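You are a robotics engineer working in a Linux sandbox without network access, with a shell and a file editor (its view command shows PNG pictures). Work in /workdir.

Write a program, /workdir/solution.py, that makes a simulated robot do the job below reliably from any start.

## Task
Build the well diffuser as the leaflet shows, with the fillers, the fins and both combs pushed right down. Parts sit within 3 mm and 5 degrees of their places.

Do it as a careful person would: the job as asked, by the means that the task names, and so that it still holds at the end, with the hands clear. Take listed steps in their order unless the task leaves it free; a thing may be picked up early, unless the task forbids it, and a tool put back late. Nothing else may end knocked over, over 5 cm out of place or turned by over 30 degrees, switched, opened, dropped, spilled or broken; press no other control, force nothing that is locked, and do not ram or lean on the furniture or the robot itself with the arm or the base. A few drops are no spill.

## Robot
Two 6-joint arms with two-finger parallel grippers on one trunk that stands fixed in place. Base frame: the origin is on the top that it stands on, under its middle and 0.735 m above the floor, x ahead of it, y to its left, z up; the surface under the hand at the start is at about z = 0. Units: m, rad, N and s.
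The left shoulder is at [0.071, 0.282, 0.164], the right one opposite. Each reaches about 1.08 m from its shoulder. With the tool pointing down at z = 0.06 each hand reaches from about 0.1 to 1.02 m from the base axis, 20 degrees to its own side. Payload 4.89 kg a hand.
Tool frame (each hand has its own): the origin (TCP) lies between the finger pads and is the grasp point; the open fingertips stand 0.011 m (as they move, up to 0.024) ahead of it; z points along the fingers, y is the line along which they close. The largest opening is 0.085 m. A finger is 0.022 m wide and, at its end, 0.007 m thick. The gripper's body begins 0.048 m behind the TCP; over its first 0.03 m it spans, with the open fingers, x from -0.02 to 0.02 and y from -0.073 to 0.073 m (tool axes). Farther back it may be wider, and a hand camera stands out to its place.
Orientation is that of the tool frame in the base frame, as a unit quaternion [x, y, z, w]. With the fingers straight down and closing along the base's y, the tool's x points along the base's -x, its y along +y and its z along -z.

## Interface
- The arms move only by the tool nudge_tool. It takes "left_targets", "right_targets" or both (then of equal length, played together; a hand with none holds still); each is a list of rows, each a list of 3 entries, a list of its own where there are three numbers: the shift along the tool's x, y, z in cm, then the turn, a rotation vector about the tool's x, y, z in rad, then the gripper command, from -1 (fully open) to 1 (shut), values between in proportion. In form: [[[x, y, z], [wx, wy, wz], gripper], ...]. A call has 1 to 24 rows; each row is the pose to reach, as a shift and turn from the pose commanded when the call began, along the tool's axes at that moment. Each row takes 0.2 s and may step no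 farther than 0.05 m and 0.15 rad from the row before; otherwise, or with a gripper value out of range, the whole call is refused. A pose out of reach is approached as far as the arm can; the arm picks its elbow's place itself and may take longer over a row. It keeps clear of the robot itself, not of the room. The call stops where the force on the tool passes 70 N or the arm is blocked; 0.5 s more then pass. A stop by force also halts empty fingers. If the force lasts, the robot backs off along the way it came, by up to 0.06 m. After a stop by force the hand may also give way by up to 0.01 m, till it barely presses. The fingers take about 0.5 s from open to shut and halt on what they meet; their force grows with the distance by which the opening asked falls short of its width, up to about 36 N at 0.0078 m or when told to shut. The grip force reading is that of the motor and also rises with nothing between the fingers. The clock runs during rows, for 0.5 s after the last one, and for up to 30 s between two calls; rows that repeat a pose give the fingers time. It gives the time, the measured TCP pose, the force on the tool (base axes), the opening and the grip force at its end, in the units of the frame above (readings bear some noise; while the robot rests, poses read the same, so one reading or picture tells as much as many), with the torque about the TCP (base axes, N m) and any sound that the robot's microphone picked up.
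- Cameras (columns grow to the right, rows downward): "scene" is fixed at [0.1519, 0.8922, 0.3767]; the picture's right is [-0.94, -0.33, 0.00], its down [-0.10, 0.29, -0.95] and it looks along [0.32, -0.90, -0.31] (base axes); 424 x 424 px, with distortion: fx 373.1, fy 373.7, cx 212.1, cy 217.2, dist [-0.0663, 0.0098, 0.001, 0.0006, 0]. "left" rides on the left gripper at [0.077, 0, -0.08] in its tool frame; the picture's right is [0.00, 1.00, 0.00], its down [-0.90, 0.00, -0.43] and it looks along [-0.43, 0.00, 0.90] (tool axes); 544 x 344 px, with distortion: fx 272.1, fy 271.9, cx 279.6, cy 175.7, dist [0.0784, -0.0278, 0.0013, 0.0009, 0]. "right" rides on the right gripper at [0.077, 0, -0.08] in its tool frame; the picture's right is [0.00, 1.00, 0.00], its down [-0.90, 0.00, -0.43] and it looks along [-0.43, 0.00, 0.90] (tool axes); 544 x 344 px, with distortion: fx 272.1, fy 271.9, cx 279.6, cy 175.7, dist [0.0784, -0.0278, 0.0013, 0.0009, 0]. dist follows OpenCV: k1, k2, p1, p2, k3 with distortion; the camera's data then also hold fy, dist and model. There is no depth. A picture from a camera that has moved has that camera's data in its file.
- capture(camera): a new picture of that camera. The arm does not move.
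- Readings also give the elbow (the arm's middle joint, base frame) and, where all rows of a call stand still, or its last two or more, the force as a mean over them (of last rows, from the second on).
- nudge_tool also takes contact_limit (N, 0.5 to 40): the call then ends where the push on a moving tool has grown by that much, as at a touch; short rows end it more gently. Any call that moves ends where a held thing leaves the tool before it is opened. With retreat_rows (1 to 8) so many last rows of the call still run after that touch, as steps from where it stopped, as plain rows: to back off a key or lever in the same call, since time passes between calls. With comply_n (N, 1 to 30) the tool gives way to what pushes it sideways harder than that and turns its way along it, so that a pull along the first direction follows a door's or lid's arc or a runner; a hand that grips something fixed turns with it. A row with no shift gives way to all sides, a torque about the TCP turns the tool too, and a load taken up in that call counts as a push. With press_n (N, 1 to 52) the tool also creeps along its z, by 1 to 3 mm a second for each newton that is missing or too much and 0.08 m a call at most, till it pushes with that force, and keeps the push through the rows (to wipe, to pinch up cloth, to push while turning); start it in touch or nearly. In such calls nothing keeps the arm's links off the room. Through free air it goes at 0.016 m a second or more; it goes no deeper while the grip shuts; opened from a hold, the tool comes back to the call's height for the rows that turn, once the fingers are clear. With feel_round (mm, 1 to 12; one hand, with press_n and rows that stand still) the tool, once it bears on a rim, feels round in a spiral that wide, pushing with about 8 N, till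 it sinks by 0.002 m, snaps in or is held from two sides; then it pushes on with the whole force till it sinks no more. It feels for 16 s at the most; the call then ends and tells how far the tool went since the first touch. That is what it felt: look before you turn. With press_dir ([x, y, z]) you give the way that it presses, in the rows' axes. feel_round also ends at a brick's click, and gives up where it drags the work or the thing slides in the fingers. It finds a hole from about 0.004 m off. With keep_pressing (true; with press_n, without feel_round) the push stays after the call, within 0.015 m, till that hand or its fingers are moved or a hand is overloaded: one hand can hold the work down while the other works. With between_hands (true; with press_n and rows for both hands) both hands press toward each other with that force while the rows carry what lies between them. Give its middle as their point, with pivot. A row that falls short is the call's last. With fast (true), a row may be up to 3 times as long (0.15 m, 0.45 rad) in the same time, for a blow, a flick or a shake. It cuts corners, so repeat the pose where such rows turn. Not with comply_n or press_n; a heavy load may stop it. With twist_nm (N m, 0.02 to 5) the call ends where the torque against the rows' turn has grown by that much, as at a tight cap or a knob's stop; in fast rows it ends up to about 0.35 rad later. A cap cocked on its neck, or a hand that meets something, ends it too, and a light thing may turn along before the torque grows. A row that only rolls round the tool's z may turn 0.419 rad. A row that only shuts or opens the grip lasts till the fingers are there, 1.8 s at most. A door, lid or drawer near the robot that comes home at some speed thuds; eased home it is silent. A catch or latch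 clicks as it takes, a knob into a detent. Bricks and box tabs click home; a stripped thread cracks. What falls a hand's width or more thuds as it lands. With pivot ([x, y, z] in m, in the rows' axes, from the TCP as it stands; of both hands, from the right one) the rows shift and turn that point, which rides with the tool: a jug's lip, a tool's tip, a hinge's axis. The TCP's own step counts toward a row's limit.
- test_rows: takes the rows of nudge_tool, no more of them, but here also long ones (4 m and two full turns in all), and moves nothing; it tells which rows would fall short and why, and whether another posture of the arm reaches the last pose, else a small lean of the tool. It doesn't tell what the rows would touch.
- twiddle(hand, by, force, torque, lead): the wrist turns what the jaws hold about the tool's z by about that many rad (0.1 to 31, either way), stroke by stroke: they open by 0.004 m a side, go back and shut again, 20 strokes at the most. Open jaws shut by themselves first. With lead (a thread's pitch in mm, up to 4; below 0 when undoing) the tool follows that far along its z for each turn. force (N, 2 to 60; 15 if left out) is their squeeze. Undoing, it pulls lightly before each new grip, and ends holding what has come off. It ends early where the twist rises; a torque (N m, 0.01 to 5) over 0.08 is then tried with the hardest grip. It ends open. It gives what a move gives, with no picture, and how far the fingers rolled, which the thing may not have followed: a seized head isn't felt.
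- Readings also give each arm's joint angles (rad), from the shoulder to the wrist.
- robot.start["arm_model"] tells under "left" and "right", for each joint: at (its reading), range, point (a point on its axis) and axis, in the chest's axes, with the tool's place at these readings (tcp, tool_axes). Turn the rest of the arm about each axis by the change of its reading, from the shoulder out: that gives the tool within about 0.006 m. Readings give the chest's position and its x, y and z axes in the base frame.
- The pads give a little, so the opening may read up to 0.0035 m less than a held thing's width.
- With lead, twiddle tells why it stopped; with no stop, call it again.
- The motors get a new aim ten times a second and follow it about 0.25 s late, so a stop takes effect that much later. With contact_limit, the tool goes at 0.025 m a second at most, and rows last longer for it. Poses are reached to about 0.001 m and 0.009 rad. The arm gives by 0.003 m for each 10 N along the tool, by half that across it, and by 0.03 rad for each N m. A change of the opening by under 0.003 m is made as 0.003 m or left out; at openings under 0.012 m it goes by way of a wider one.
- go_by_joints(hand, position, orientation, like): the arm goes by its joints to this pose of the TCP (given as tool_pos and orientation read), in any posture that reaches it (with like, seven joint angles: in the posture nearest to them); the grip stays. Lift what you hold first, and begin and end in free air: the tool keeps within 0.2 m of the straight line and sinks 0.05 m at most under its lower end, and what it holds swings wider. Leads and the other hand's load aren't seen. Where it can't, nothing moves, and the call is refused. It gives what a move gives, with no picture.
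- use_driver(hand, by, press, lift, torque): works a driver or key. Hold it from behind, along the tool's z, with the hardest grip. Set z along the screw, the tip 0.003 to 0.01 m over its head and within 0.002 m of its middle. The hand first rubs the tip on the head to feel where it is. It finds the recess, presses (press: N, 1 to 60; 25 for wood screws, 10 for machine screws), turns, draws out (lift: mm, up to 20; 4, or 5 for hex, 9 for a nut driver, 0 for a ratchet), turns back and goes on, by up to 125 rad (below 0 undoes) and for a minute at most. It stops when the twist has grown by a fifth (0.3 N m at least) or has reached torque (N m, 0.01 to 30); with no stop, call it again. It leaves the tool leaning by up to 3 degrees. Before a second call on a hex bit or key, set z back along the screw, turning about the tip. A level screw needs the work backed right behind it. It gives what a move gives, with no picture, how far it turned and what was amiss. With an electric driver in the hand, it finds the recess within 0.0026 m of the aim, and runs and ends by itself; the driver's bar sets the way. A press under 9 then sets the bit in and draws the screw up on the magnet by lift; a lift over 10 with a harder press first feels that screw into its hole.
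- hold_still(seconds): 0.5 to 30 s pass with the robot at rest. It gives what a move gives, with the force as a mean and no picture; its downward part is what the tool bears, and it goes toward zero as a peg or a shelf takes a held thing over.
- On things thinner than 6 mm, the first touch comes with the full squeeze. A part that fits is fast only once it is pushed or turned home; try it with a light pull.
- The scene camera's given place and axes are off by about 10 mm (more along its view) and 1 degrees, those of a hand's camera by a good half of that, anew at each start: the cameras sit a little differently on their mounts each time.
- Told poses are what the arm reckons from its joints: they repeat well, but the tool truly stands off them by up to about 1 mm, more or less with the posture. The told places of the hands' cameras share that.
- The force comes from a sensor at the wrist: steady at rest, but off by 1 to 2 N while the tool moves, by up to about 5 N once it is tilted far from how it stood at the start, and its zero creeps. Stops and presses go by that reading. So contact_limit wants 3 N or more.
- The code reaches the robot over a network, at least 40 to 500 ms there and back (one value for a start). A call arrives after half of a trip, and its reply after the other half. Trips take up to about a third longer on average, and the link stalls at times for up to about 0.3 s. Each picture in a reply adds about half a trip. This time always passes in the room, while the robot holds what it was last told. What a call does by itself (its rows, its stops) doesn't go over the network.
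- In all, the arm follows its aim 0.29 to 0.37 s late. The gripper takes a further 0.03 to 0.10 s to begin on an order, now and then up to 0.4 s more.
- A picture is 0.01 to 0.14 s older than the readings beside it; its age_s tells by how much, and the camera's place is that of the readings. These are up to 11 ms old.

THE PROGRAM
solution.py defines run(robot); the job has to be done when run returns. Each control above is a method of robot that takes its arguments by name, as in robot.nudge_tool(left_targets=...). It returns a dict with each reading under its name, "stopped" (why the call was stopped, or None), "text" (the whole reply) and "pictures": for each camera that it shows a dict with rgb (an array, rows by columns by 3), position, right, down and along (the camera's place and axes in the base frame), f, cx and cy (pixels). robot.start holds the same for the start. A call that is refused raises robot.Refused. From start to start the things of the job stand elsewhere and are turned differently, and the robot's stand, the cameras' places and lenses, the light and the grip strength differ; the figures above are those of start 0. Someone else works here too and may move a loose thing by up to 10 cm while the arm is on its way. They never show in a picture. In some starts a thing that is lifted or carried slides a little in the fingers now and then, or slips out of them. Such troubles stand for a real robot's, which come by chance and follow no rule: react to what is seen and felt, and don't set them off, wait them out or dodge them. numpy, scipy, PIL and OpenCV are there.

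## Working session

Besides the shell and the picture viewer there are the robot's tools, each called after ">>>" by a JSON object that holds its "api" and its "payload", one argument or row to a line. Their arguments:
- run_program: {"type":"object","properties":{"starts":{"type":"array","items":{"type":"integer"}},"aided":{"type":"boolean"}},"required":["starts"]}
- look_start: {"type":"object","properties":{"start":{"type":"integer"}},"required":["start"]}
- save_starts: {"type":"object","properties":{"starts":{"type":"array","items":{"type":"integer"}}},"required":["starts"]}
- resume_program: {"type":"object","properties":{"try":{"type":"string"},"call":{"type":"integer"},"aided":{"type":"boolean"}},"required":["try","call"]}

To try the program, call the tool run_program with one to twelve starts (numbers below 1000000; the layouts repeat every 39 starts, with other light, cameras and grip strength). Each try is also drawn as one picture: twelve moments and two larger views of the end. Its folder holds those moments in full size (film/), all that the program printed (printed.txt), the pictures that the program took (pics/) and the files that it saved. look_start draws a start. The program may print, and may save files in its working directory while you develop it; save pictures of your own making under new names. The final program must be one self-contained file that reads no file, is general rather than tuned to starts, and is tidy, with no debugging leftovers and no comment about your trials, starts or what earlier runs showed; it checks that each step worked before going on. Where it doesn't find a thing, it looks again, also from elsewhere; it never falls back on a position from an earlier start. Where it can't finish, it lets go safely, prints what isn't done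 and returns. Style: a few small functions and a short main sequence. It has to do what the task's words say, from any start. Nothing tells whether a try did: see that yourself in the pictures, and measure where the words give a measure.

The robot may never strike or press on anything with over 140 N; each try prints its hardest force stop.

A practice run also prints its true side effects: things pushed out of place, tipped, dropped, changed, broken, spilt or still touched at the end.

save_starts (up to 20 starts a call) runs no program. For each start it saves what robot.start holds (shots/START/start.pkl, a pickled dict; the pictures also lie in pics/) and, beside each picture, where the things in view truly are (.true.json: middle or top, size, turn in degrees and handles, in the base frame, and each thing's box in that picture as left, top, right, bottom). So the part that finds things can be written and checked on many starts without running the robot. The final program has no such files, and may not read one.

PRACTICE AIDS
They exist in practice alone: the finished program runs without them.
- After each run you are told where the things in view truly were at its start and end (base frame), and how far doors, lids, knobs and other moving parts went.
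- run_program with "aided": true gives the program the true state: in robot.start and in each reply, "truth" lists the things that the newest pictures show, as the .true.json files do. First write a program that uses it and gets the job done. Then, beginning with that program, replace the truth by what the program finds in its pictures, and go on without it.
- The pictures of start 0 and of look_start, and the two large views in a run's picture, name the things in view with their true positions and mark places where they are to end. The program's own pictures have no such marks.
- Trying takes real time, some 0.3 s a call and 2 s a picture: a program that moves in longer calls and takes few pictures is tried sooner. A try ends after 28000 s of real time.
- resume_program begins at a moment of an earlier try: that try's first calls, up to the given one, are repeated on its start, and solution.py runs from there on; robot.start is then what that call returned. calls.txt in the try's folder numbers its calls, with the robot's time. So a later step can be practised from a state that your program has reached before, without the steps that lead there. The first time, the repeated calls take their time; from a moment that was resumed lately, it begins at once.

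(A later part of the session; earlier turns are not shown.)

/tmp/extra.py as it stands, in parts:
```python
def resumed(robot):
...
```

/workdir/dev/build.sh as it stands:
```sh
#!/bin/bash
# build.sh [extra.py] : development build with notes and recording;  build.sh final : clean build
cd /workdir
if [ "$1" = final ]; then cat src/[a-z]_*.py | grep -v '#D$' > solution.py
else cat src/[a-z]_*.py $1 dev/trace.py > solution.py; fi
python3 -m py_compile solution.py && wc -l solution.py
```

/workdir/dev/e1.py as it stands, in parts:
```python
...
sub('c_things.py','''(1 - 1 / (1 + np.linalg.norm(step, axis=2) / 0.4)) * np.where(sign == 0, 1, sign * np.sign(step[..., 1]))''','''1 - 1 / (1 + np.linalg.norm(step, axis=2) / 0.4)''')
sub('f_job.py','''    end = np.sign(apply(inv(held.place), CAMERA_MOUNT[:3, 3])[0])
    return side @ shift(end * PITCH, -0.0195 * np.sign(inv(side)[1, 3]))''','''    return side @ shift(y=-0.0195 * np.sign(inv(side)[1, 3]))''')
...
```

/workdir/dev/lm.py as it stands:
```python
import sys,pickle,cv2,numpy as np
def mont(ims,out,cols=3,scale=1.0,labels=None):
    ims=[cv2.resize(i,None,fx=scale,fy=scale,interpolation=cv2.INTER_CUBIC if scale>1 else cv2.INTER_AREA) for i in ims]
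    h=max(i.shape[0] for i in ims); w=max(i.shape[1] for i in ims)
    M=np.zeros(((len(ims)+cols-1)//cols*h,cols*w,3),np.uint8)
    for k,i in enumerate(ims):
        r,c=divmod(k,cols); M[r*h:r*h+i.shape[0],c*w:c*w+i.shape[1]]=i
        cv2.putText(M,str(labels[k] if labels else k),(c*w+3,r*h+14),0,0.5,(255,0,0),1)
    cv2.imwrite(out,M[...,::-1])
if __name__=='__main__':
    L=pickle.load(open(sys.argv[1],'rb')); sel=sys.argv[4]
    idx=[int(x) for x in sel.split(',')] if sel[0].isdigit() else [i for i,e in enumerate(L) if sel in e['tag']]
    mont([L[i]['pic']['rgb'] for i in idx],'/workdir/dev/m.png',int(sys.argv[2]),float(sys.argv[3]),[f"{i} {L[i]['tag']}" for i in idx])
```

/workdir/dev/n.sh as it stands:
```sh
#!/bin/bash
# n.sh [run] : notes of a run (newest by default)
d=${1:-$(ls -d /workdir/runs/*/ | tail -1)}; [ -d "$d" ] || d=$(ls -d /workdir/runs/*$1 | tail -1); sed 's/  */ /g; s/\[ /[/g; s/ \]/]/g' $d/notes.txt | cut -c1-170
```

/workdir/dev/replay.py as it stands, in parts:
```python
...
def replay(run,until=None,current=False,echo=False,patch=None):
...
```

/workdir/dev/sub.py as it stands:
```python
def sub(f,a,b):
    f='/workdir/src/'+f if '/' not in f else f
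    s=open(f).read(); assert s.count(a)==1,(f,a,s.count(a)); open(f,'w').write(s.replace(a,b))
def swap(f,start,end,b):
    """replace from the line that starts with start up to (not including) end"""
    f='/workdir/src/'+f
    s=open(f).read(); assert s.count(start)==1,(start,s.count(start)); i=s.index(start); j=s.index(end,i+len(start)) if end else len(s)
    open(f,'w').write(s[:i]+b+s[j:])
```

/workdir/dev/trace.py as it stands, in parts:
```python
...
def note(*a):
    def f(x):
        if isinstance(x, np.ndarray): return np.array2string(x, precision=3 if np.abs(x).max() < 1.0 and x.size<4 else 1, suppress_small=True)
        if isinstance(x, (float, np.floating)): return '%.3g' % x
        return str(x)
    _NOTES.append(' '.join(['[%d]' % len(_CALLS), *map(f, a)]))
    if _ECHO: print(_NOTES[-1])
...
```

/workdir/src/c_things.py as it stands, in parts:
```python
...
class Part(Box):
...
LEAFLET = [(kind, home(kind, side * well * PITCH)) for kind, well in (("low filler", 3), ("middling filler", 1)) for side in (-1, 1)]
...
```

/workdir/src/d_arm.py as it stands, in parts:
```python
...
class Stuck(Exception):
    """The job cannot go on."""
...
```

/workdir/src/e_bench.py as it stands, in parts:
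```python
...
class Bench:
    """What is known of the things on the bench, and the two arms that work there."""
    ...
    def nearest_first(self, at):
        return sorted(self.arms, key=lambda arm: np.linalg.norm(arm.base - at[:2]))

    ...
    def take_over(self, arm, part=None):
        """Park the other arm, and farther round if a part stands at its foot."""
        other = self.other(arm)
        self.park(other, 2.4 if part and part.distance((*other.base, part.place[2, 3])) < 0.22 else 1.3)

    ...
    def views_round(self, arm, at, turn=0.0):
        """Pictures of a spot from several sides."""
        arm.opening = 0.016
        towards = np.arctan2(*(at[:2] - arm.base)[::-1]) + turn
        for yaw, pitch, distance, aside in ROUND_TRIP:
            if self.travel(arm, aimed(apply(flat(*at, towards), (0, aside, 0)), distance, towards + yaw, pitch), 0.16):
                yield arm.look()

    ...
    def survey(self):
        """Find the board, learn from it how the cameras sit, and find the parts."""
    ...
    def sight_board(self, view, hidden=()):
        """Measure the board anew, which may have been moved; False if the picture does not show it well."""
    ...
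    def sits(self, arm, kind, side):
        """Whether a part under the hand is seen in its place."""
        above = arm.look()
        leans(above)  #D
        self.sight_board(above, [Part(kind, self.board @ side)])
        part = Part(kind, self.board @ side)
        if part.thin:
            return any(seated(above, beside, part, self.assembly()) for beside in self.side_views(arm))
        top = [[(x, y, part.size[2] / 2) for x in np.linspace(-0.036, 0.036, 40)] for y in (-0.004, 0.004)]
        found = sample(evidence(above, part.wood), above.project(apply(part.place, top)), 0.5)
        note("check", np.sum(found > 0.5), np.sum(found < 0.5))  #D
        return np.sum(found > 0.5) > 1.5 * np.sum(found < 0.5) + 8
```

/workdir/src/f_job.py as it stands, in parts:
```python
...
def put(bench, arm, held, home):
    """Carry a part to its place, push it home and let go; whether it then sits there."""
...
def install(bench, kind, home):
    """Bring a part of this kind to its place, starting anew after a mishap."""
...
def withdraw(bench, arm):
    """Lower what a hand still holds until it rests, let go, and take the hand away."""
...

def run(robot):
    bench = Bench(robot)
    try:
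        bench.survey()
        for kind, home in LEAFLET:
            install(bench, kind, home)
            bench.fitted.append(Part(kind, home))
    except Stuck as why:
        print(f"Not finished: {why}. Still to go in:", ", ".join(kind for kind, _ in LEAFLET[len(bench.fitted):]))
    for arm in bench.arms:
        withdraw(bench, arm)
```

>>> {"api": "resume_program", "payload": {
  "try": "032_start0",
  "call": 421,
  "aided": true
}}

```text
start 0: the program ran to its end; ended at 995 s after 146 calls; force stops 0; side effects: none; picture: runs/046_start0/film.png
truly, at the start (base frame, m): grooved backboard middle [0.314, -0.067, 0.016], turned -178.0 degrees; low well filler middle [0.164, -0.188, 0.012], turned -96.0 degrees; low well filler middle [0.228, -0.257, 0.012], turned -88.0 degrees; middling well filler middle [0.218, -0.32, 0.018], turned -100.0 degrees; middling well filler middle [0.405, -0.218, 0.018], turned -109.0 degrees; high well filler middle [0.393, -0.31, 0.024], turned -109.0 degrees; plywood fin middle [0.34, 0.425, 0.045], turned 13.0 degrees; plywood fin middle [0.347, 0.397, 0.045], turned 13.0 degrees; plywood fin middle [0.353, 0.37, 0.045], turned 13.0 degrees; plywood fin middle [0.359, 0.343, 0.045], turned 13.0 degrees; plywood fin middle [0.366, 0.316, 0.045], turned 13.0 degrees; plywood fin middle [0.372, 0.288, 0.045], turned 13.0 degrees; plywood fin middle [0.379, 0.261, 0.045], turned 13.0 degrees; plywood fin middle [0.385, 0.234, 0.045], turned 13.0 degrees; walnut comb middle [0.378, -0.399, 0.04], turned 10.0 degrees; walnut comb middle [0.384, -0.435, 0.04], turned 10.0 degrees
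truly, at the end (base frame, m): grooved backboard middle [0.314, -0.068, 0.016], turned -178.0 degrees; low well filler middle [0.212, -0.072, 0.03], turned -178.0 degrees; low well filler middle [0.416, -0.063, 0.03], turned 3.0 degrees; middling well filler middle [0.348, -0.066, 0.036], turned 2.0 degrees; middling well filler middle [0.28, -0.069, 0.036], turned 3.0 degrees; high well filler middle [0.314, -0.067, 0.042], turned -178.0 degrees; plywood fin middle [0.34, 0.424, 0.045], turned 13.0 degrees; plywood fin middle [0.347, 0.397, 0.045], turned 13.0 degrees; plywood fin middle [0.353, 0.37, 0.045], turned 13.0 degrees; plywood fin middle [0.359, 0.343, 0.045], turned 13.0 degrees; plywood fin middle [0.366, 0.315, 0.045], turned 13.0 degrees; plywood fin middle [0.372, 0.288, 0.045], turned 13.0 degrees; plywood fin middle [0.378, 0.263, 0.045], turned 13.0 degrees; plywood fin middle [0.195, -0.073, 0.045], turned -88.0 degrees; walnut comb middle [0.378, -0.399, 0.04], turned 10.0 degrees; walnut comb middle [0.384, -0.435, 0.04], turned 10.0 degrees
```

```bash
cd /workdir/dev; ./n.sh | grep -v 'stray?' | head -70
```

```text
[25] cuts [0.04, 2.49]
[25] stray 0.461 [0.382 0.249 0.055] [0.006 -0.473 0.881]
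[25] true stray off [-0.316 -0.933 0.664] tilt 25 mine 28 [0.021, 0.09]
[50] cuts [3.45, 0.03]
[50] stray 0.77 [0.383 0.247 0.056] [0.004 -0.424 0.906]
[50] true stray off [-0.811 0.654 -0.208] tilt 25 mine 25 [0.021, 0.09]
[75] cuts [3.11, 0.04]
[75] stray 0.804 [0.383 0.247 0.056] [0.002 -0.426 0.905]
[75] true stray off [-0.811 0.644 -0.053] tilt 25 mine 25 [0.021, 0.09]
[80] drag [-17.6 -88.3 0.] [-0.099 0.414 0.905] [-0.126 -0.986 0.84] [2.6 -0.9 0.7]
[82] push 0 -> [2.5 -0.9 0.] [0.1 0. -1.]
[108] board 0.859 outline 0 [0.253 -0.12] -0.966
[108] cuts [0.4, 0.4]
[108] stray 0.85 [0.384 0.233 0.045] [-0.002 -0.001 1.]
[108] true stray off [-1.1 0.4 0.] tilt 0 mine 0 [0.008, 0.082]
[110] == fin left at [0.384 0.233 0.045] grip 0 [0.016 -0. 0.041] -1.22e-16
[114] pinch True [-0.167 -0.228 -0.135] [1.9 -0.9 0.2]
[115] gripped 0.004
[120] board 0.837 outline 0 [0.003 -0.279] 1.08
[120] true in hand [1.3 0.1 -0.5] tilt 0
[123] push 12 -> [1.8 -2. 2.6] [-0.2 0.6 0.]
[123] rested [0.273 -0.367 -0.135] [3. -6.2 -0.8] [1.8 -2. 2.6]
[124] board 0.887 outline 1 [-0.368 0.182] -1.01
[124] true in hand [0.343 0.741 -0.003] tilt 0
[130] fed True left 3.9
[131] lowered True off [0.142 0.395 0.002] [2. -1.4 2.1]
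[133] push 10.5 -> [2.1 -1.3 2.7] [-0.3 0. 0.1]
[133] pushed False off [0.042 0.295 0.002] [2.1 -1.3 2.7]
[138] leans [4]
[138] board 0.871 outline 1 [0.45 -0.083] 0.54
[143] seated -1.09 [1.6 -0.3] fin 0.775 0.846
[143] ends 0.803
```

```bash
cd /workdir/dev; python3 - <<'EOF'
from replay import *
ns=replay('039_start5',until=198)
print(ns['frames'].keys())
held=ns['frames']['put']['held']
open('/tmp/z.py','w').write(f'''

def run(robot):
    bench = resumed(robot); arm = bench.arms[0]
    note("put", put(bench, arm, Part("fin", np.array({held.place.tolist()})), LEAFLET[len(bench.fitted)][1]))
''')
EOF
python3 resume.py 039_start5 197 /tmp/z.py; sed -n 195,200p ../runs/039_start5/calls.txt
```

```text
dict_keys(['replay', 'run', 'install', 'put', 'gauge', 'move', 'call'])
1645 solution.py
195 283.2 s test_rows
196 283.4 s test_rows
197 287.6 s nudge_tool
198 287.8 s capture
199 290.4 s nudge_tool
200 292.4 s nudge_tool
```

>>> {"api": "resume_program", "payload": {
  "try": "039_start5",
  "call": 197,
  "aided": true
}}

```text
start 5: the program ran to its end; ended at 328 s after 30 calls; force stops 0; side effects: none; picture: runs/047_start5/film.png
truly, at the start (base frame, m): grooved backboard middle [0.249, 0.091, 0.016], turned 27.0 degrees; low well filler middle [0.296, -0.091, 0.012], turned -90.0 degrees; middling well filler middle [0.382, -0.18, 0.018], turned -180.0 degrees; high well filler middle [0.482, -0.199, 0.024], turned 178.0 degrees; plywood fin middle [0.482, 0.462, 0.045], turned -8.0 degrees; plywood fin middle [0.478, 0.434, 0.045], turned -8.0 degrees; plywood fin middle [0.474, 0.406, 0.045], turned -8.0 degrees; plywood fin middle [0.47, 0.379, 0.045], turned -8.0 degrees; plywood fin middle [0.466, 0.351, 0.045], turned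 -8.0 degrees; plywood fin middle [0.462, 0.323, 0.045], turned -8.0 degrees; plywood fin middle [0.458, 0.295, 0.045], turned -8.0 degrees; plywood fin middle [0.454, 0.268, 0.045], turned -8.0 degrees; walnut comb middle [0.318, -0.335, 0.04], turned -12.0 degrees; walnut comb middle [0.311, -0.37, 0.04], turned -12.0 degrees; leaflet middle [0.667, 0.054, 0.133], turned -97.0 degrees; slotted fin holder middle [0.468, 0.365, 0.013], turned -98.0 degrees
truly, at the end (base frame, m): grooved backboard middle [0.248, 0.091, 0.016], turned 27.0 degrees; low well filler middle [0.158, 0.044, 0.03], turned 27.0 degrees; low well filler middle [0.339, 0.137, 0.03], turned 27.0 degrees; middling well filler middle [0.218, 0.076, 0.036], turned 27.0 degrees; middling well filler middle [0.278, 0.106, 0.036], turned -153.0 degrees; high well filler middle [0.248, 0.091, 0.042], turned -153.0 degrees; plywood fin middle [0.482, 0.462, 0.045], turned -8.0 degrees; plywood fin middle [0.478, 0.434, 0.045], turned -8.0 degrees; plywood fin middle [0.474, 0.406, 0.045], turned -8.0 degrees; plywood fin middle [0.47, 0.379, 0.045], turned -8.0 degrees; plywood fin middle [0.466, 0.351, 0.045], turned -8.0 degrees; plywood fin middle [0.462, 0.323, 0.045], turned -8.0 degrees; plywood fin middle [0.458, 0.295, 0.045], turned -8.0 degrees; plywood fin middle [0.142, 0.037, 0.045], turned -63.0 degrees; walnut comb middle [0.318, -0.335, 0.04], turned -12.0 degrees; walnut comb middle [0.311, -0.37, 0.04], turned -12.0 degrees
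```

```bash
cd /workdir/dev; ./n.sh | grep -v 'stray?' | head -70
```

```text
[3] board 0.9 outline 5 [0.6 -1.2] -1.52
[3] true in hand [2.9 0.8 -15.7] tilt 0
[6] push 11.9 -> [0.5 -0.1 1.3] [-0.6 0.9 -0.1]
[6] rested [-0.4 0.2 15.5] [-3.8 -0.7 -5.] [0.5 -0.1 1.3]
[9] gripped 0.0039
[11] push 11.9 -> [-0.1 0.3 1.5] [0.1 -0.1 0.1]
[12] board 0.967 outline 0 [0.053 -0.007] 0.366
[12] true in hand [2. 0.5 -0.] tilt 0
[17] fed True left 4.6
[18] lowered True off [-0.08 0.33 -0.042] [0.2 0.6 0.2]
[20] push 8.9 -> [0.1 1.2 3.1] [-0.3 -0.1 0.1]
[20] pushed False off [-0.18 0.13 -0.242] [0.1 1.2 3.1]
[25] leans []
[25] board 0.855 outline 3 [-0.5 1.2] -7.7
[30] seated -0.671 [0.693 0.03] fin 0.821 0.85
[30] ends 0.879
[30] put True
```

```bash
cd /workdir; dev/build.sh; ls runs/036_start7 runs/036_start7/film | head -40
```

```text
1631 solution.py
runs/036_start7:
calls.pkl
calls.txt
film
film.png
notes.txt
pics
printed.txt
solution.py

runs/036_start7/film:
00_0s.png
01_39s.png
02_80s.png
03_118s.png
04_165s.png
05_239s.png
06_329s.png
07_451s.png
08_625s.png
09_737s.png
10_867s.png
11_1003s.png
```

>>> {"api": "run_program", "payload": {
  "starts": [42,44,45,50,58,59,62,63,69,71,74,40],
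  "aided": true
}}

```text
start 42: the program ran to its end; ended at 926 s after 667 calls; force stops 0; side effects: none; picture: runs/048_start42/film.png
truly, at the start (base frame, m): grooved backboard middle [0.188, 0.1, 0.016], turned -94.0 degrees; low well filler middle [0.202, -0.091, 0.012], turned -90.0 degrees; low well filler middle [0.175, -0.158, 0.012], turned -89.0 degrees; middling well filler middle [0.176, -0.212, 0.018], turned -95.0 degrees; middling well filler middle [0.344, -0.061, 0.018], turned 67.0 degrees; high well filler middle [0.395, -0.215, 0.024], turned 76.0 degrees; plywood fin middle [0.252, 0.533, 0.045], turned 11.0 degrees; plywood fin middle [0.258, 0.505, 0.045], turned 11.0 degrees; plywood fin middle [0.263, 0.478, 0.045], turned 11.0 degrees; plywood fin middle [0.268, 0.45, 0.045], turned 11.0 degrees; plywood fin middle [0.274, 0.423, 0.045], turned 11.0 degrees; plywood fin middle [0.279, 0.395, 0.045], turned 11.0 degrees; plywood fin middle [0.284, 0.368, 0.045], turned 11.0 degrees; plywood fin middle [0.29, 0.34, 0.045], turned 11.0 degrees; walnut comb middle [0.353, -0.328, 0.04], turned -30.0 degrees; walnut comb middle [0.335, -0.359, 0.04], turned -30.0 degrees
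truly, at the end (base frame, m): grooved backboard middle [0.187, 0.1, 0.016], turned -94.0 degrees; low well filler middle [0.194, 0.201, 0.03], turned -94.0 degrees; middling well filler middle [0.189, 0.133, 0.036], turned -94.0 degrees; high well filler middle [0.187, 0.099, 0.042], turned 86.0 degrees; plywood fin middle [0.195, 0.218, 0.045], turned 176.0 degrees; plywood fin middle [0.192, 0.184, 0.045], turned 176.0 degrees; plywood fin middle [0.19, 0.15, 0.045], turned 176.0 degrees; plywood fin middle [0.188, 0.117, 0.045], turned 176.0 degrees; plywood fin middle [0.186, 0.082, 0.045], turned 176.0 degrees; plywood fin middle [0.184, 0.049, 0.045], turned 176.0 degrees; plywood fin middle [0.181, 0.015, 0.045], turned 176.0 degrees; plywood fin middle [0.179, -0.019, 0.045], turned -4.0 degrees; walnut comb middle [0.241, 0.096, 0.05], turned 86.0 degrees; walnut comb middle [0.133, 0.103, 0.05], turned 86.0 degrees; three-inch tile block middle [0.363, 0.806, 0.038], turned -96.0 degrees; leaflet middle [0.453, -0.945, 0.133], turned -97.0 degrees

start 44: the program ran to its end; ended at 1027 s after 649 calls; force stops 0; side effects: none; picture: runs/048_start44/film.png
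truly, at the start (base frame, m): grooved backboard middle [0.249, 0.091, 0.016], turned 27.0 degrees; low well filler middle [0.296, -0.091, 0.012], turned -90.0 degrees; low well filler middle [0.292, -0.161, 0.012], turned -101.0 degrees; middling well filler middle [0.154, -0.185, 0.018], turned -64.0 degrees; middling well filler middle [0.382, -0.18, 0.018], turned -180.0 degrees; high well filler middle [0.482, -0.199, 0.024], turned 178.0 degrees; plywood fin middle [0.482, 0.462, 0.045], turned -8.0 degrees; plywood fin middle [0.478, 0.434, 0.045], turned -8.0 degrees; plywood fin middle [0.474, 0.406, 0.045], turned -8.0 degrees; plywood fin middle [0.47, 0.379, 0.045], turned -8.0 degrees; plywood fin middle [0.466, 0.351, 0.045], turned -8.0 degrees; plywood fin middle [0.462, 0.323, 0.045], turned -8.0 degrees; plywood fin middle [0.458, 0.295, 0.045], turned -8.0 degrees; plywood fin middle [0.454, 0.268, 0.045], turned -8.0 degrees; walnut comb middle [0.318, -0.335, 0.04], turned -12.0 degrees; walnut comb middle [0.311, -0.37, 0.04], turned -12.0 degrees
truly, at the end (base frame, m): grooved backboard middle [0.247, 0.094, 0.016], turned 28.0 degrees; low well filler middle [0.157, 0.046, 0.03], turned -152.0 degrees; low well filler middle [0.337, 0.141, 0.03], turned 28.0 degrees; middling well filler middle [0.217, 0.078, 0.036], turned 28.0 degrees; middling well filler middle [0.277, 0.11, 0.036], turned -153.0 degrees; high well filler middle [0.247, 0.094, 0.042], turned -152.0 degrees; plywood fin middle [0.352, 0.15, 0.045], turned -62.0 degrees; plywood fin middle [0.322, 0.134, 0.045], turned -62.0 degrees; plywood fin middle [0.292, 0.118, 0.045], turned -62.0 degrees; plywood fin middle [0.262, 0.102, 0.045], turned -62.0 degrees; plywood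 fin middle [0.232, 0.086, 0.045], turned -62.0 degrees; plywood fin middle [0.202, 0.07, 0.045], turned -62.0 degrees; plywood fin middle [0.172, 0.054, 0.045], turned -62.0 degrees; plywood fin middle [0.142, 0.039, 0.045], turned -62.0 degrees; walnut comb middle [0.272, 0.046, 0.05], turned 28.0 degrees; walnut comb middle [0.222, 0.142, 0.05], turned -152.0 degrees

start 45: the program ran to its end; ended at 858 s after 637 calls; force stops 0; side effects: none; picture: runs/048_start45/film.png
truly, at the start (base frame, m): grooved backboard middle [0.311, 0.119, 0.016], turned -162.0 degrees; low well filler middle [0.352, -0.052, 0.012], turned -88.0 degrees; low well filler middle [0.312, -0.153, 0.012], turned -123.0 degrees; middling well filler middle [0.165, -0.131, 0.018], turned -114.0 degrees; middling well filler middle [0.432, -0.134, 0.018], turned -121.0 degrees; high well filler middle [0.57, -0.135, 0.024], turned -109.0 degrees; plywood fin middle [0.28, 0.496, 0.045], turned 25.0 degrees; plywood fin middle [0.292, 0.471, 0.045], turned 25.0 degrees; plywood fin middle [0.304, 0.445, 0.045], turned 25.0 degrees; plywood fin middle [0.315, 0.42, 0.045], turned 25.0 degrees; plywood fin middle [0.327, 0.394, 0.045], turned 25.0 degrees; plywood fin middle [0.339, 0.369, 0.045], turned 25.0 degrees; plywood fin middle [0.35, 0.343, 0.045], turned 25.0 degrees; plywood fin middle [0.362, 0.318, 0.045], turned 25.0 degrees; walnut comb middle [0.347, -0.315, 0.04], turned -23.0 degrees; walnut comb middle [0.333, -0.348, 0.04], turned -23.0 degrees
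truly, at the end (base frame, m): grooved backboard middle [0.312, 0.119, 0.016], turned -163.0 degrees; low well filler middle [0.215, 0.089, 0.03], turned 17.0 degrees; low well filler middle [0.41, 0.149, 0.03], turned 17.0 degrees; middling well filler middle [0.345, 0.13, 0.036], turned 17.0 degrees; high well filler middle [0.312, 0.119, 0.042], turned 17.0 degrees; plywood fin middle [0.426, 0.154, 0.045], turned -73.0 degrees; plywood fin middle [0.393, 0.144, 0.045], turned -73.0 degrees; plywood fin middle [0.361, 0.134, 0.045], turned -73.0 degrees; plywood fin middle [0.328, 0.124, 0.045], turned -73.0 degrees; plywood fin middle [0.296, 0.114, 0.045], turned -73.0 degrees; plywood fin middle [0.231, 0.094, 0.045], turned -73.0 degrees; plywood fin middle [0.198, 0.084, 0.045], turned -73.0 degrees; walnut comb middle [0.328, 0.067, 0.05], turned 17.0 degrees; walnut comb middle [0.296, 0.17, 0.05], turned 17.0 degrees; two-inch tile block middle [0.385, 0.813, 0.025], turned -97.0 degrees; three-inch tile block middle [0.463, 0.806, 0.038], turned -96.0 degrees

start 50: the program ran to its end; ended at 1020 s after 654 calls; force stops 0; side effects: none; picture: runs/048_start50/film.png
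truly, at the start (base frame, m): grooved backboard middle [0.262, -0.06, 0.016], turned -121.0 degrees; low well filler middle [0.059, -0.115, 0.012], turned 60.0 degrees; middling well filler middle [0.219, -0.395, 0.018], turned -122.0 degrees; middling well filler middle [0.385, -0.281, 0.018], turned -108.0 degrees; high well filler middle [0.402, -0.358, 0.024], turned -102.0 degrees; plywood fin middle [0.308, 0.338, 0.045], turned 22.0 degrees; plywood fin middle [0.318, 0.312, 0.045], turned 22.0 degrees; plywood fin middle [0.329, 0.286, 0.045], turned 22.0 degrees; plywood fin middle [0.339, 0.261, 0.045], turned 22.0 degrees; plywood fin middle [0.35, 0.235, 0.045], turned 22.0 degrees; plywood fin middle [0.36, 0.209, 0.045], turned 22.0 degrees; plywood fin middle [0.371, 0.183, 0.045], turned 22.0 degrees; plywood fin middle [0.381, 0.157, 0.045], turned 22.0 degrees; walnut comb middle [0.301, -0.484, 0.04], turned 2.0 degrees; walnut comb middle [0.303, -0.52, 0.04], turned 2.0 degrees; leaflet middle [0.596, -0.194, 0.133], turned -95.0 degrees
truly, at the end (base frame, m): grooved backboard middle [0.261, -0.059, 0.016], turned -121.0 degrees; low well filler middle [0.314, 0.029, 0.03], turned -121.0 degrees; middling well filler middle [0.279, -0.03, 0.036], turned -121.0 degrees; high well filler middle [0.261, -0.059, 0.042], turned -121.0 degrees; plywood fin middle [0.323, 0.043, 0.045], turned -31.0 degrees; plywood fin middle [0.305, 0.014, 0.045], turned -31.0 degrees; plywood fin middle [0.287, -0.015, 0.045], turned -31.0 degrees; plywood fin middle [0.27, -0.044, 0.045], turned -31.0 degrees; plywood fin middle [0.252, -0.073, 0.045], turned -31.0 degrees; plywood fin middle [0.234, -0.102, 0.045], turned -31.0 degrees; plywood fin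 middle [0.217, -0.131, 0.045], turned -31.0 degrees; plywood fin middle [0.199, -0.16, 0.045], turned -31.0 degrees; walnut comb middle [0.307, -0.087, 0.05], turned -121.0 degrees; walnut comb middle [0.215, -0.03, 0.05], turned -121.0 degrees; maple sample middle [0.289, -0.844, 0.008], turned -102.0 degrees; three-inch tile block middle [0.413, 0.656, 0.038], turned -96.0 degrees

start 58: the program ran to its end; ended at 912 s after 646 calls; force stops 0; side effects: none; picture: runs/048_start58/film.png
truly, at the start (base frame, m): grooved backboard middle [0.344, -0.523, 0.016], turned 90.0 degrees; low well filler middle [0.087, -0.595, 0.012], turned -90.0 degrees; low well filler middle [0.137, -0.697, 0.012], turned -131.0 degrees; middling well filler middle [0.076, -0.807, 0.018], turned -90.0 degrees; middling well filler middle [0.33, -0.761, 0.018], turned -107.0 degrees; high well filler middle [0.349, -0.825, 0.024], turned -82.0 degrees; plywood fin middle [0.247, -0.091, 0.045], turned 0.0 degrees; plywood fin middle [0.247, -0.119, 0.045], turned 0.0 degrees; plywood fin middle [0.247, -0.147, 0.045], turned 0.0 degrees; plywood fin middle [0.247, -0.175, 0.045], turned 0.0 degrees; plywood fin middle [0.246, -0.203, 0.045], turned 0.0 degrees; plywood fin middle [0.246, -0.231, 0.045], turned 0.0 degrees; plywood fin middle [0.246, -0.259, 0.045], turned 0.0 degrees; plywood fin middle [0.246, -0.287, 0.045], turned 0.0 degrees; walnut comb middle [0.109, -0.905, 0.04], turned -7.0 degrees; walnut comb middle [0.105, -0.941, 0.04], turned -7.0 degrees
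truly, at the end (base frame, m): grooved backboard middle [0.344, -0.523, 0.016], turned 90.0 degrees; low well filler middle [0.344, -0.625, 0.03], turned -90.0 degrees; middling well filler middle [0.344, -0.557, 0.036], turned -90.0 degrees; plywood fin middle [0.345, -0.404, 0.045], turned 0.0 degrees; plywood fin middle [0.345, -0.438, 0.045], turned 0.0 degrees; plywood fin middle [0.345, -0.472, 0.045], turned 0.0 degrees; plywood fin middle [0.345, -0.506, 0.045], turned 0.0 degrees; plywood fin middle [0.345, -0.54, 0.045], turned 0.0 degrees; plywood fin middle [0.345, -0.574, 0.045], turned 0.0 degrees; plywood fin middle [0.344, -0.608, 0.045], turned 0.0 degrees; plywood fin middle [0.344, -0.642, 0.045], turned 0.0 degrees; walnut comb middle [0.29, -0.523, 0.05], turned 90.0 degrees; four-inch tile block middle [0.448, 0.198, 0.051], turned -89.0 degrees; leaflet middle [0.678, 0.428, 0.133], turned -96.0 degrees; two-inch tile block middle [0.453, 0.275, 0.025], turned -103.0 degrees; four-inch tile block middle [0.435, 0.117, 0.051], turned -91.0 degrees

start 59: the program ran to its end; ended at 893 s after 661 calls; force stops 0; side effects: none; picture: runs/048_start59/film.png
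truly, at the start (base frame, m): grooved backboard middle [0.312, 0.107, 0.016], turned -3.0 degrees; low well filler middle [0.263, -0.057, 0.012], turned 33.0 degrees; low well filler middle [0.301, -0.157, 0.012], turned -90.0 degrees; middling well filler middle [0.145, -0.161, 0.018], turned -77.0 degrees; middling well filler middle [0.427, -0.12, 0.018], turned -75.0 degrees; high well filler middle [0.421, -0.231, 0.024], turned 131.0 degrees; plywood fin middle [0.289, 0.48, 0.045], turned 21.0 degrees; plywood fin middle [0.299, 0.454, 0.045], turned 21.0 degrees; plywood fin middle [0.309, 0.428, 0.045], turned 21.0 degrees; plywood fin middle [0.319, 0.402, 0.045], turned 21.0 degrees; plywood fin middle [0.329, 0.375, 0.045], turned 21.0 degrees; plywood fin middle [0.339, 0.349, 0.045], turned 21.0 degrees; plywood fin middle [0.349, 0.323, 0.045], turned 21.0 degrees; plywood fin middle [0.359, 0.297, 0.045], turned 21.0 degrees; walnut comb middle [0.294, -0.33, 0.04], turned 1.0 degrees; walnut comb middle [0.295, -0.366, 0.04], turned 1.0 degrees
truly, at the end (base frame, m): grooved backboard middle [0.312, 0.103, 0.016], turned -3.0 degrees; low well filler middle [0.413, 0.098, 0.03], turned -3.0 degrees; low well filler middle [0.21, 0.109, 0.03], turned -3.0 degrees; middling well filler middle [0.278, 0.105, 0.036], turned -3.0 degrees; middling well filler middle [0.345, 0.102, 0.036], turned -3.0 degrees; high well filler middle [0.311, 0.103, 0.042], turned 177.0 degrees; plywood fin middle [0.192, 0.11, 0.045], turned -93.0 degrees; plywood fin middle [0.226, 0.108, 0.045], turned -93.0 degrees; plywood fin middle [0.26, 0.106, 0.045], turned -93.0 degrees; plywood fin middle [0.294, 0.104, 0.045], turned -93.0 degrees; plywood fin middle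 [0.328, 0.103, 0.045], turned -93.0 degrees; plywood fin middle [0.362, 0.101, 0.045], turned -93.0 degrees; plywood fin middle [0.396, 0.099, 0.045], turned -93.0 degrees; plywood fin middle [0.43, 0.097, 0.045], turned -93.0 degrees; walnut comb middle [0.314, 0.158, 0.05], turned 177.0 degrees; walnut comb middle [0.308, 0.049, 0.05], turned 177.0 degrees

start 62: the program ran to its end; ended at 844 s after 628 calls; force stops 0; side effects: none; picture: runs/048_start62/film.png
truly, at the start (base frame, m): grooved backboard middle [0.266, 0.123, 0.016], turned -166.0 degrees; low well filler middle [0.244, -0.029, 0.012], turned 98.0 degrees; low well filler middle [0.291, -0.143, 0.012], turned -81.0 degrees; middling well filler middle [0.318, -0.225, 0.018], turned -106.0 degrees; middling well filler middle [0.391, -0.076, 0.018], turned -13.0 degrees; high well filler middle [0.43, -0.205, 0.024], turned 26.0 degrees; plywood fin middle [0.448, 0.496, 0.045], turned 3.0 degrees; plywood fin middle [0.45, 0.468, 0.045], turned 3.0 degrees; plywood fin middle [0.451, 0.44, 0.045], turned 3.0 degrees; plywood fin middle [0.453, 0.412, 0.045], turned 3.0 degrees; plywood fin middle [0.455, 0.384, 0.045], turned 3.0 degrees; plywood fin middle [0.457, 0.356, 0.045], turned 3.0 degrees; plywood fin middle [0.458, 0.328, 0.045], turned 3.0 degrees; plywood fin middle [0.46, 0.301, 0.045], turned 3.0 degrees; walnut comb middle [0.293, -0.33, 0.04], turned -19.0 degrees; walnut comb middle [0.282, -0.364, 0.04], turned -19.0 degrees
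truly, at the end (base frame, m): grooved backboard middle [0.267, 0.121, 0.016], turned -166.0 degrees; low well filler middle [0.168, 0.096, 0.03], turned 14.0 degrees; low well filler middle [0.366, 0.146, 0.03], turned 14.0 degrees; middling well filler middle [0.3, 0.129, 0.036], turned 14.0 degrees; middling well filler middle [0.234, 0.112, 0.036], turned 14.0 degrees; high well filler middle [0.267, 0.121, 0.042], turned -166.0 degrees; plywood fin middle [0.382, 0.15, 0.045], turned -76.0 degrees; plywood fin middle [0.349, 0.141, 0.045], turned -76.0 degrees; plywood fin middle [0.316, 0.133, 0.045], turned -76.0 degrees; plywood fin middle [0.283, 0.125, 0.045], turned -76.0 degrees; plywood fin middle [0.25, 0.116, 0.045], turned -76.0 degrees; plywood fin middle [0.217, 0.108, 0.045], turned -76.0 degrees; plywood fin middle [0.184, 0.1, 0.045], turned -76.0 degrees; plywood fin middle [0.151, 0.091, 0.045], turned -76.0 degrees; walnut comb middle [0.28, 0.068, 0.05], turned 14.0 degrees; walnut comb middle [0.253, 0.173, 0.05], turned 14.0 degrees

start 63: the program ran to its end; ended at 1140 s after 693 calls; force stops 0; side effects: none; picture: runs/048_start63/film.png
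truly, at the start (base frame, m): grooved backboard middle [0.307, 0.043, 0.016], turned 97.0 degrees; low well filler middle [0.226, -0.142, 0.012], turned -94.0 degrees; low well filler middle [0.099, -0.107, 0.012], turned -130.0 degrees; middling well filler middle [0.098, -0.249, 0.018], turned -102.0 degrees; middling well filler middle [0.41, -0.166, 0.018], turned -78.0 degrees; high well filler middle [0.403, -0.253, 0.024], turned -98.0 degrees; plywood fin middle [0.28, 0.457, 0.045], turned -3.0 degrees; plywood fin middle [0.279, 0.429, 0.045], turned -3.0 degrees; plywood fin middle [0.278, 0.401, 0.045], turned -3.0 degrees; plywood fin middle [0.276, 0.373, 0.045], turned -3.0 degrees; plywood fin middle [0.275, 0.345, 0.045], turned -3.0 degrees; plywood fin middle [0.274, 0.317, 0.045], turned -3.0 degrees; plywood fin middle [0.272, 0.289, 0.045], turned -3.0 degrees; plywood fin middle [0.271, 0.261, 0.045], turned -3.0 degrees; walnut comb middle [0.307, -0.357, 0.04], turned -1.0 degrees; walnut comb middle [0.307, -0.393, 0.04], turned -1.0 degrees
truly, at the end (base frame, m): grooved backboard middle [0.304, 0.043, 0.016], turned 96.0 degrees; low well filler middle [0.316, -0.059, 0.03], turned -84.0 degrees; low well filler middle [0.294, 0.144, 0.03], turned 96.0 degrees; middling well filler middle [0.301, 0.076, 0.036], turned -84.0 degrees; middling well filler middle [0.308, 0.009, 0.036], turned -84.0 degrees; high well filler middle [0.304, 0.042, 0.042], turned -84.0 degrees; plywood fin middle [0.292, 0.161, 0.045], turned 6.0 degrees; plywood fin middle [0.295, 0.127, 0.045], turned -174.0 degrees; plywood fin middle [0.299, 0.094, 0.045], turned 6.0 degrees; plywood fin middle [0.303, 0.06, 0.045], turned -174.0 degrees; plywood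 fin middle [0.307, 0.026, 0.045], turned -174.0 degrees; plywood fin middle [0.31, -0.008, 0.045], turned -174.0 degrees; plywood fin middle [0.314, -0.042, 0.045], turned 6.0 degrees; plywood fin middle [0.318, -0.075, 0.045], turned 6.0 degrees; walnut comb middle [0.358, 0.048, 0.05], turned -84.0 degrees; walnut comb middle [0.251, 0.037, 0.05], turned -84.0 degrees

start 69: the program ran to its end; ended at 862 s after 620 calls; force stops 0; side effects: none; picture: runs/048_start69/film.png
truly, at the start (base frame, m): grooved backboard middle [0.213, 0.116, 0.016], turned -90.0 degrees; low well filler middle [0.411, 0.013, 0.012], turned -90.0 degrees; low well filler middle [0.188, -0.07, 0.012], turned -109.0 degrees; middling well filler middle [0.273, -0.232, 0.018], turned -86.0 degrees; middling well filler middle [0.458, -0.067, 0.018], turned -82.0 degrees; high well filler middle [0.424, -0.218, 0.024], turned -128.0 degrees; plywood fin middle [0.418, 0.42, 0.045], turned -8.0 degrees; plywood fin middle [0.414, 0.393, 0.045], turned -8.0 degrees; plywood fin middle [0.41, 0.365, 0.045], turned -8.0 degrees; plywood fin middle [0.406, 0.337, 0.045], turned -8.0 degrees; plywood fin middle [0.402, 0.31, 0.045], turned -8.0 degrees; plywood fin middle [0.398, 0.282, 0.045], turned -8.0 degrees; plywood fin middle [0.394, 0.254, 0.045], turned -8.0 degrees; plywood fin middle [0.39, 0.227, 0.045], turned -8.0 degrees; walnut comb middle [0.424, -0.329, 0.04], turned 19.0 degrees; walnut comb middle [0.436, -0.363, 0.04], turned 19.0 degrees
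truly, at the end (base frame, m): grooved backboard middle [0.207, 0.117, 0.016], turned -90.0 degrees; low well filler middle [0.208, 0.219, 0.03], turned -91.0 degrees; low well filler middle [0.206, 0.015, 0.03], turned -90.0 degrees; middling well filler middle [0.207, 0.151, 0.036], turned -91.0 degrees; middling well filler middle [0.207, 0.083, 0.036], turned -90.0 degrees; high well filler middle [0.207, 0.117, 0.042], turned -91.0 degrees; plywood fin middle [0.208, 0.236, 0.045], turned 179.0 degrees; plywood fin middle [0.208, 0.202, 0.045], turned -1.0 degrees; plywood fin middle [0.207, 0.168, 0.045], turned -1.0 degrees; plywood fin middle [0.207, 0.134, 0.045], turned -1.0 degrees; plywood fin middle [0.207, 0.1, 0.045], turned -1.0 degrees; plywood fin middle [0.207, 0.066, 0.045], turned -1.0 degrees; plywood fin middle [0.207, 0.032, 0.045], turned -1.0 degrees; plywood fin middle [0.206, -0.002, 0.045], turned -1.0 degrees; walnut comb middle [0.261, 0.117, 0.05], turned 89.0 degrees; walnut comb middle [0.153, 0.118, 0.05], turned 90.0 degrees

start 71: the program ran to its end; ended at 1112 s after 661 calls; force stops 0; side effects: none; picture: runs/048_start71/film.png
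truly, at the start (base frame, m): grooved backboard middle [0.371, 0.025, 0.016], turned 28.0 degrees; low well filler middle [0.291, -0.147, 0.012], turned -94.0 degrees; low well filler middle [0.233, -0.202, 0.012], turned -97.0 degrees; middling well filler middle [0.371, -0.259, 0.018], turned -95.0 degrees; middling well filler middle [0.479, -0.158, 0.018], turned -99.0 degrees; high well filler middle [0.508, -0.24, 0.024], turned -76.0 degrees; plywood fin middle [0.258, 0.449, 0.045], turned 28.0 degrees; plywood fin middle [0.271, 0.424, 0.045], turned 28.0 degrees; plywood fin middle [0.284, 0.4, 0.045], turned 28.0 degrees; plywood fin middle [0.297, 0.375, 0.045], turned 28.0 degrees; plywood fin middle [0.311, 0.35, 0.045], turned 28.0 degrees; plywood fin middle [0.324, 0.326, 0.045], turned 28.0 degrees; plywood fin middle [0.337, 0.301, 0.045], turned 28.0 degrees; plywood fin middle [0.35, 0.276, 0.045], turned 28.0 degrees; walnut comb middle [0.417, -0.358, 0.04], turned 3.0 degrees; walnut comb middle [0.418, -0.394, 0.04], turned 3.0 degrees
truly, at the end (base frame, m): grooved backboard middle [0.373, 0.023, 0.016], turned 29.0 degrees; low well filler middle [0.462, 0.071, 0.03], turned 28.0 degrees; middling well filler middle [0.403, 0.039, 0.036], turned 28.0 degrees; high well filler middle [0.373, 0.023, 0.042], turned 28.0 degrees; plywood fin middle [0.477, 0.08, 0.045], turned 118.0 degrees; plywood fin middle [0.448, 0.063, 0.045], turned 118.0 degrees; plywood fin middle [0.418, 0.047, 0.045], turned -62.0 degrees; plywood fin middle [0.388, 0.031, 0.045], turned -62.0 degrees; plywood fin middle [0.358, 0.015, 0.045], turned -62.0 degrees; plywood fin middle [0.328, -0.001, 0.045], turned -62.0 degrees; maple sample middle [0.34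, -0.744, 0.008], turned -101.0 degrees; three-inch tile block middle [0.456, 0.677, 0.038], turned -101.0 degrees; walnut sample middle [0.245, -0.688, 0.008], turned -92.0 degrees; leaflet middle [0.553, -0.995, 0.133], turned -96.0 degrees

start 74: the program ran to its end; ended at 856 s after 657 calls; force stops 0; side effects: none; picture: runs/048_start74/film.png
truly, at the start (base frame, m): grooved backboard middle [0.206, 0.041, 0.016], turned -94.0 degrees; low well filler middle [0.201, -0.145, 0.012], turned -89.0 degrees; low well filler middle [0.158, -0.201, 0.012], turned -96.0 degrees; middling well filler middle [0.19, -0.276, 0.018], turned -92.0 degrees; middling well filler middle [0.421, -0.152, 0.018], turned -114.0 degrees; high well filler middle [0.315, -0.286, 0.024], turned -80.0 degrees; plywood fin middle [0.299, 0.431, 0.045], turned -29.0 degrees; plywood fin middle [0.286, 0.406, 0.045], turned -29.0 degrees; plywood fin middle [0.272, 0.382, 0.045], turned -29.0 degrees; plywood fin middle [0.258, 0.357, 0.045], turned -29.0 degrees; plywood fin middle [0.244, 0.333, 0.045], turned -29.0 degrees; plywood fin middle [0.231, 0.308, 0.045], turned -29.0 degrees; plywood fin middle [0.217, 0.284, 0.045], turned -29.0 degrees; plywood fin middle [0.203, 0.26, 0.045], turned -29.0 degrees; walnut comb middle [0.367, -0.342, 0.04], turned 1.0 degrees; walnut comb middle [0.367, -0.378, 0.04], turned 1.0 degrees
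truly, at the end (base frame, m): grooved backboard middle [0.207, 0.041, 0.016], turned -94.0 degrees; low well filler middle [0.2, -0.062, 0.03], turned -93.0 degrees; low well filler middle [0.214, 0.142, 0.03], turned -94.0 degrees; middling well filler middle [0.209, 0.074, 0.036], turned -93.0 degrees; middling well filler middle [0.205, 0.006, 0.036], turned -94.0 degrees; high well filler middle [0.207, 0.04, 0.042], turned -94.0 degrees; plywood fin middle [0.215, 0.159, 0.045], turned -4.0 degrees; plywood fin middle [0.212, 0.125, 0.045], turned -4.0 degrees; plywood fin middle [0.21, 0.091, 0.045], turned 176.0 degrees; plywood fin middle [0.208, 0.057, 0.045], turned 176.0 degrees; plywood fin middle [0.206, 0.023, 0.045], turned 176.0 degrees; plywood fin middle [0.204, -0.011, 0.045], turned 176.0 degrees; plywood fin middle [0.202, -0.045, 0.045], turned 176.0 degrees; plywood fin middle [0.2, -0.079, 0.045], turned 176.0 degrees; walnut comb middle [0.261, 0.037, 0.05], turned 86.0 degrees; walnut comb middle [0.153, 0.043, 0.05], turned 86.0 degrees

start 40: the program ran to its end; ended at 810 s after 617 calls; force stops 0; side effects: none; picture: runs/048_start40/film.png
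truly, at the start (base frame, m): grooved backboard middle [0.351, 0.08, 0.016], turned -79.0 degrees; low well filler middle [0.158, 0.006, 0.012], turned -37.0 degrees; low well filler middle [0.104, -0.106, 0.012], turned -120.0 degrees; middling well filler middle [0.188, -0.215, 0.018], turned -91.0 degrees; middling well filler middle [0.409, -0.137, 0.018], turned 81.0 degrees; high well filler middle [0.462, -0.214, 0.024], turned -74.0 degrees; plywood fin middle [0.331, 0.491, 0.045], turned -25.0 degrees; plywood fin middle [0.319, 0.466, 0.045], turned -25.0 degrees; plywood fin middle [0.308, 0.44, 0.045], turned -25.0 degrees; plywood fin middle [0.296, 0.415, 0.045], turned -25.0 degrees; plywood fin middle [0.284, 0.389, 0.045], turned -25.0 degrees; plywood fin middle [0.272, 0.364, 0.045], turned -25.0 degrees; plywood fin middle [0.26, 0.339, 0.045], turned -25.0 degrees; plywood fin middle [0.249, 0.313, 0.045], turned -25.0 degrees; walnut comb middle [0.387, -0.31, 0.04], turned -10.0 degrees; walnut comb middle [0.381, -0.346, 0.04], turned -10.0 degrees
truly, at the end (base frame, m): grooved backboard middle [0.35, 0.081, 0.016], turned -78.0 degrees; low well filler middle [0.329, 0.181, 0.03], turned -78.0 degrees; middling well filler middle [0.343, 0.114, 0.036], turned -78.0 degrees; high well filler middle [0.35, 0.081, 0.042], turned -78.0 degrees; plywood fin middle [0.326, 0.197, 0.045], turned 12.0 degrees; plywood fin middle [0.333, 0.164, 0.045], turned 12.0 degrees; plywood fin middle [0.34, 0.131, 0.045], turned 12.0 degrees; plywood fin middle [0.347, 0.097, 0.045], turned 12.0 degrees; plywood fin middle [0.354, 0.064, 0.045], turned 12.0 degrees; plywood fin middle [0.36, 0.031, 0.045], turned -168.0 degrees; plywood fin middle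 [0.367, -0.002, 0.045], turned 12.0 degrees; plywood fin middle [0.374, -0.036, 0.045], turned -168.0 degrees; walnut comb middle [0.297, 0.07, 0.05], turned 102.0 degrees; three-inch tile block middle [0.413, 0.806, 0.038], turned -96.0 degrees; two-inch tile block middle [0.335, 0.813, 0.025], turned -97.0 degrees; leaflet middle [0.503, -0.945, 0.133], turned -97.0 degrees
```

```bash
cd /workdir; python3 dev/g.py 048
```

```text
048_start40 takes 15 ends>=0.64 seat [0.95 1.4  1.3  0.79 0.92] board>=0.70 inhand [0.74 0.58 0.51] arms lrrrrllllllllrr 
048_start42 takes 15 ends>=0.61 seat [0.95 1.9  1.1  0.77 0.91] board>=0.68 inhand [0.5  0.51 0.55] arms rrrrrllllllllrr 
048_start44 takes 16 ends>=0.69 seat [1.15 1.4  2.2  0.83 0.95] board>=0.60 inhand [0.6  0.34 3.6 ] arms rrrrrrllllllllrr 
048_start45 takes 15 ends>=0.64 seat [0.6  2.5  1.8  0.81 0.9 ] board>=0.69 inhand [0.69 0.64 0.74] arms rrrrrllllllllrr 
     [612] felt False off [-2. -0.1 -1. ] [2.2 0.7 0.8]
048_start50 takes 16 ends>=0.62 seat [0.97 1.5  1.3  0.82 0.96] board>=0.72 inhand [0.79 0.65 0.67] arms rrrrrrllllllllrr 
048_start58 takes 16 ends>=0.58 seat [0.67 1.5  1.6  0.81 0.9 ] board>=0.69 inhand [0.71 0.34 0.46] arms rrrrrrrrrrrrrrrr 
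048_start59 takes 16 ends>=0.62 seat [1.4  1.9  0.86 0.79 0.89] board>=0.74 inhand [0.37 0.69 0.35] arms rrrrrrllllllllrr 
     [133] TEXT stopped in row 3 (right hand): the held thing left the tool; the commanded pose is now the measured one
     [133] DROPPED middling filler [ 0.145 -0.161 0.064]
     [159] stray 1.17 [ 0.145 -0.161 0.018] [-0. -0. 1.]
048_start62 takes 15 ends>=0.53 seat [0.44 1.4  2.1  0.81 0.88] board>=0.64 inhand [1.2  0.79 0.45] arms lrrrrllllllllrl 
048_start63 takes 16 ends>=0.64 seat [1.04 1.1  0.53 0.79 0.91] board>=0.74 inhand [1.1  0.65 0.64] arms rrrlrlllllllllrr 
     [337] TEXT stopped in row 3 (left hand): the held thing left the tool; the commanded pose is now the measured one
     [337] DROPPED fin [0.292 0.345 0.118]
     [364] stray 0.908 [0.279 0.345 0.045] [0. 0.001 1. ]
048_start69 takes 15 ends>=0.64 seat [1.1  1.1  1.   0.83 0.91] board>=0.74 inhand [1.2 1.1 0.6] arms rlrrrllllllllrr 
048_start71 takes 16 ends>=0.67 seat [0.41 1.5  1.4  0.81 0.97] board>=0.62 inhand [1.1  0.48 0.85] arms rrrrrlllllllllrr 
048_start74 takes 15 ends>=0.69 seat [0.77 1.2  1.2  0.8  0.95] board>=0.68 inhand [1.1  0.88 1.9 ] arms rrrrrllllllllrr 
```

View /workdir/runs/048_start71/film.png

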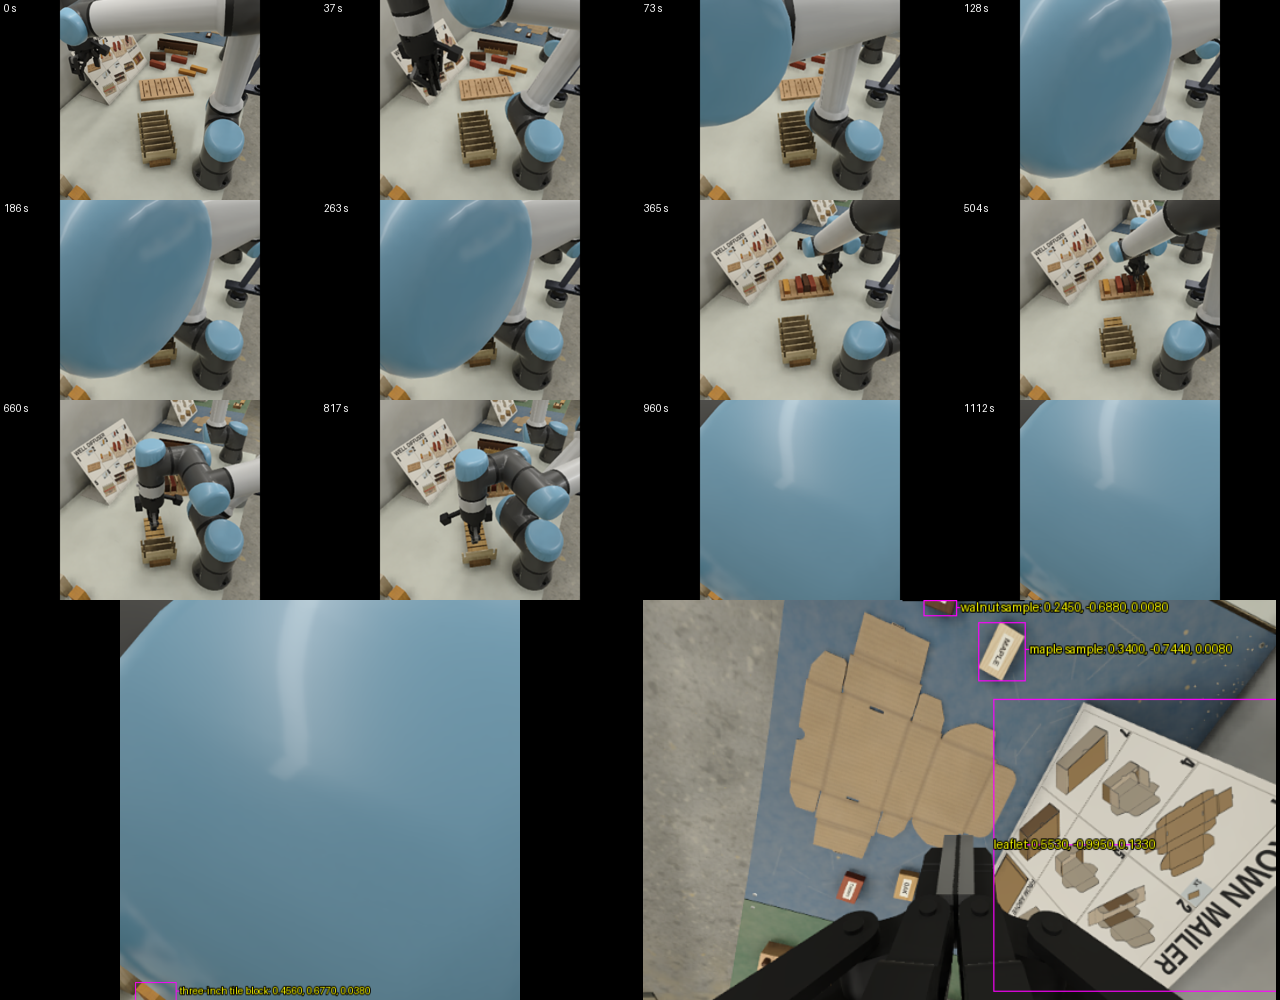

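```bash
cd /workdir/dev; python3 - <<'EOF'
from sub import *
sub('e_bench.py','''        return np.sum(found > 0.5) > 1.5 * np.sum(found < 0.5) + 8
''','''        return np.sum(found > 0.5) > 1.5 * np.sum(found < 0.5) + 8

    def inspect(self):
        """Take the hand up clear of the finished work, and have a last look at it."""
        arm = next(arm for arm in self.nearest_first(self.board[:3, 3]) if arm.calibrated)
        self.take_over(arm)
        if not any(self.sight_board(view) for view in self.views_round(arm, self.board[:3, 3])):
            raise Stuck("the finished work does not look as the leaflet shows")
''')
swap('f_job.py','def run(robot):',None,'''def run(robot):
    bench = Bench(robot)
    try:
        bench.survey()
        for kind, home in LEAFLET:
            install(bench, kind, home)
            bench.fitted.append(Part(kind, home))
        bench.inspect()
    except Stuck as why:
        print(f"Not finished: {why}. Still to go in:", ", ".join(kind for kind, _ in LEAFLET[len(bench.fitted):]) or "nothing")
        for arm in bench.arms:
            withdraw(bench, arm)
''')
EOF
./build.sh
```

```text
1639 solution.py
```

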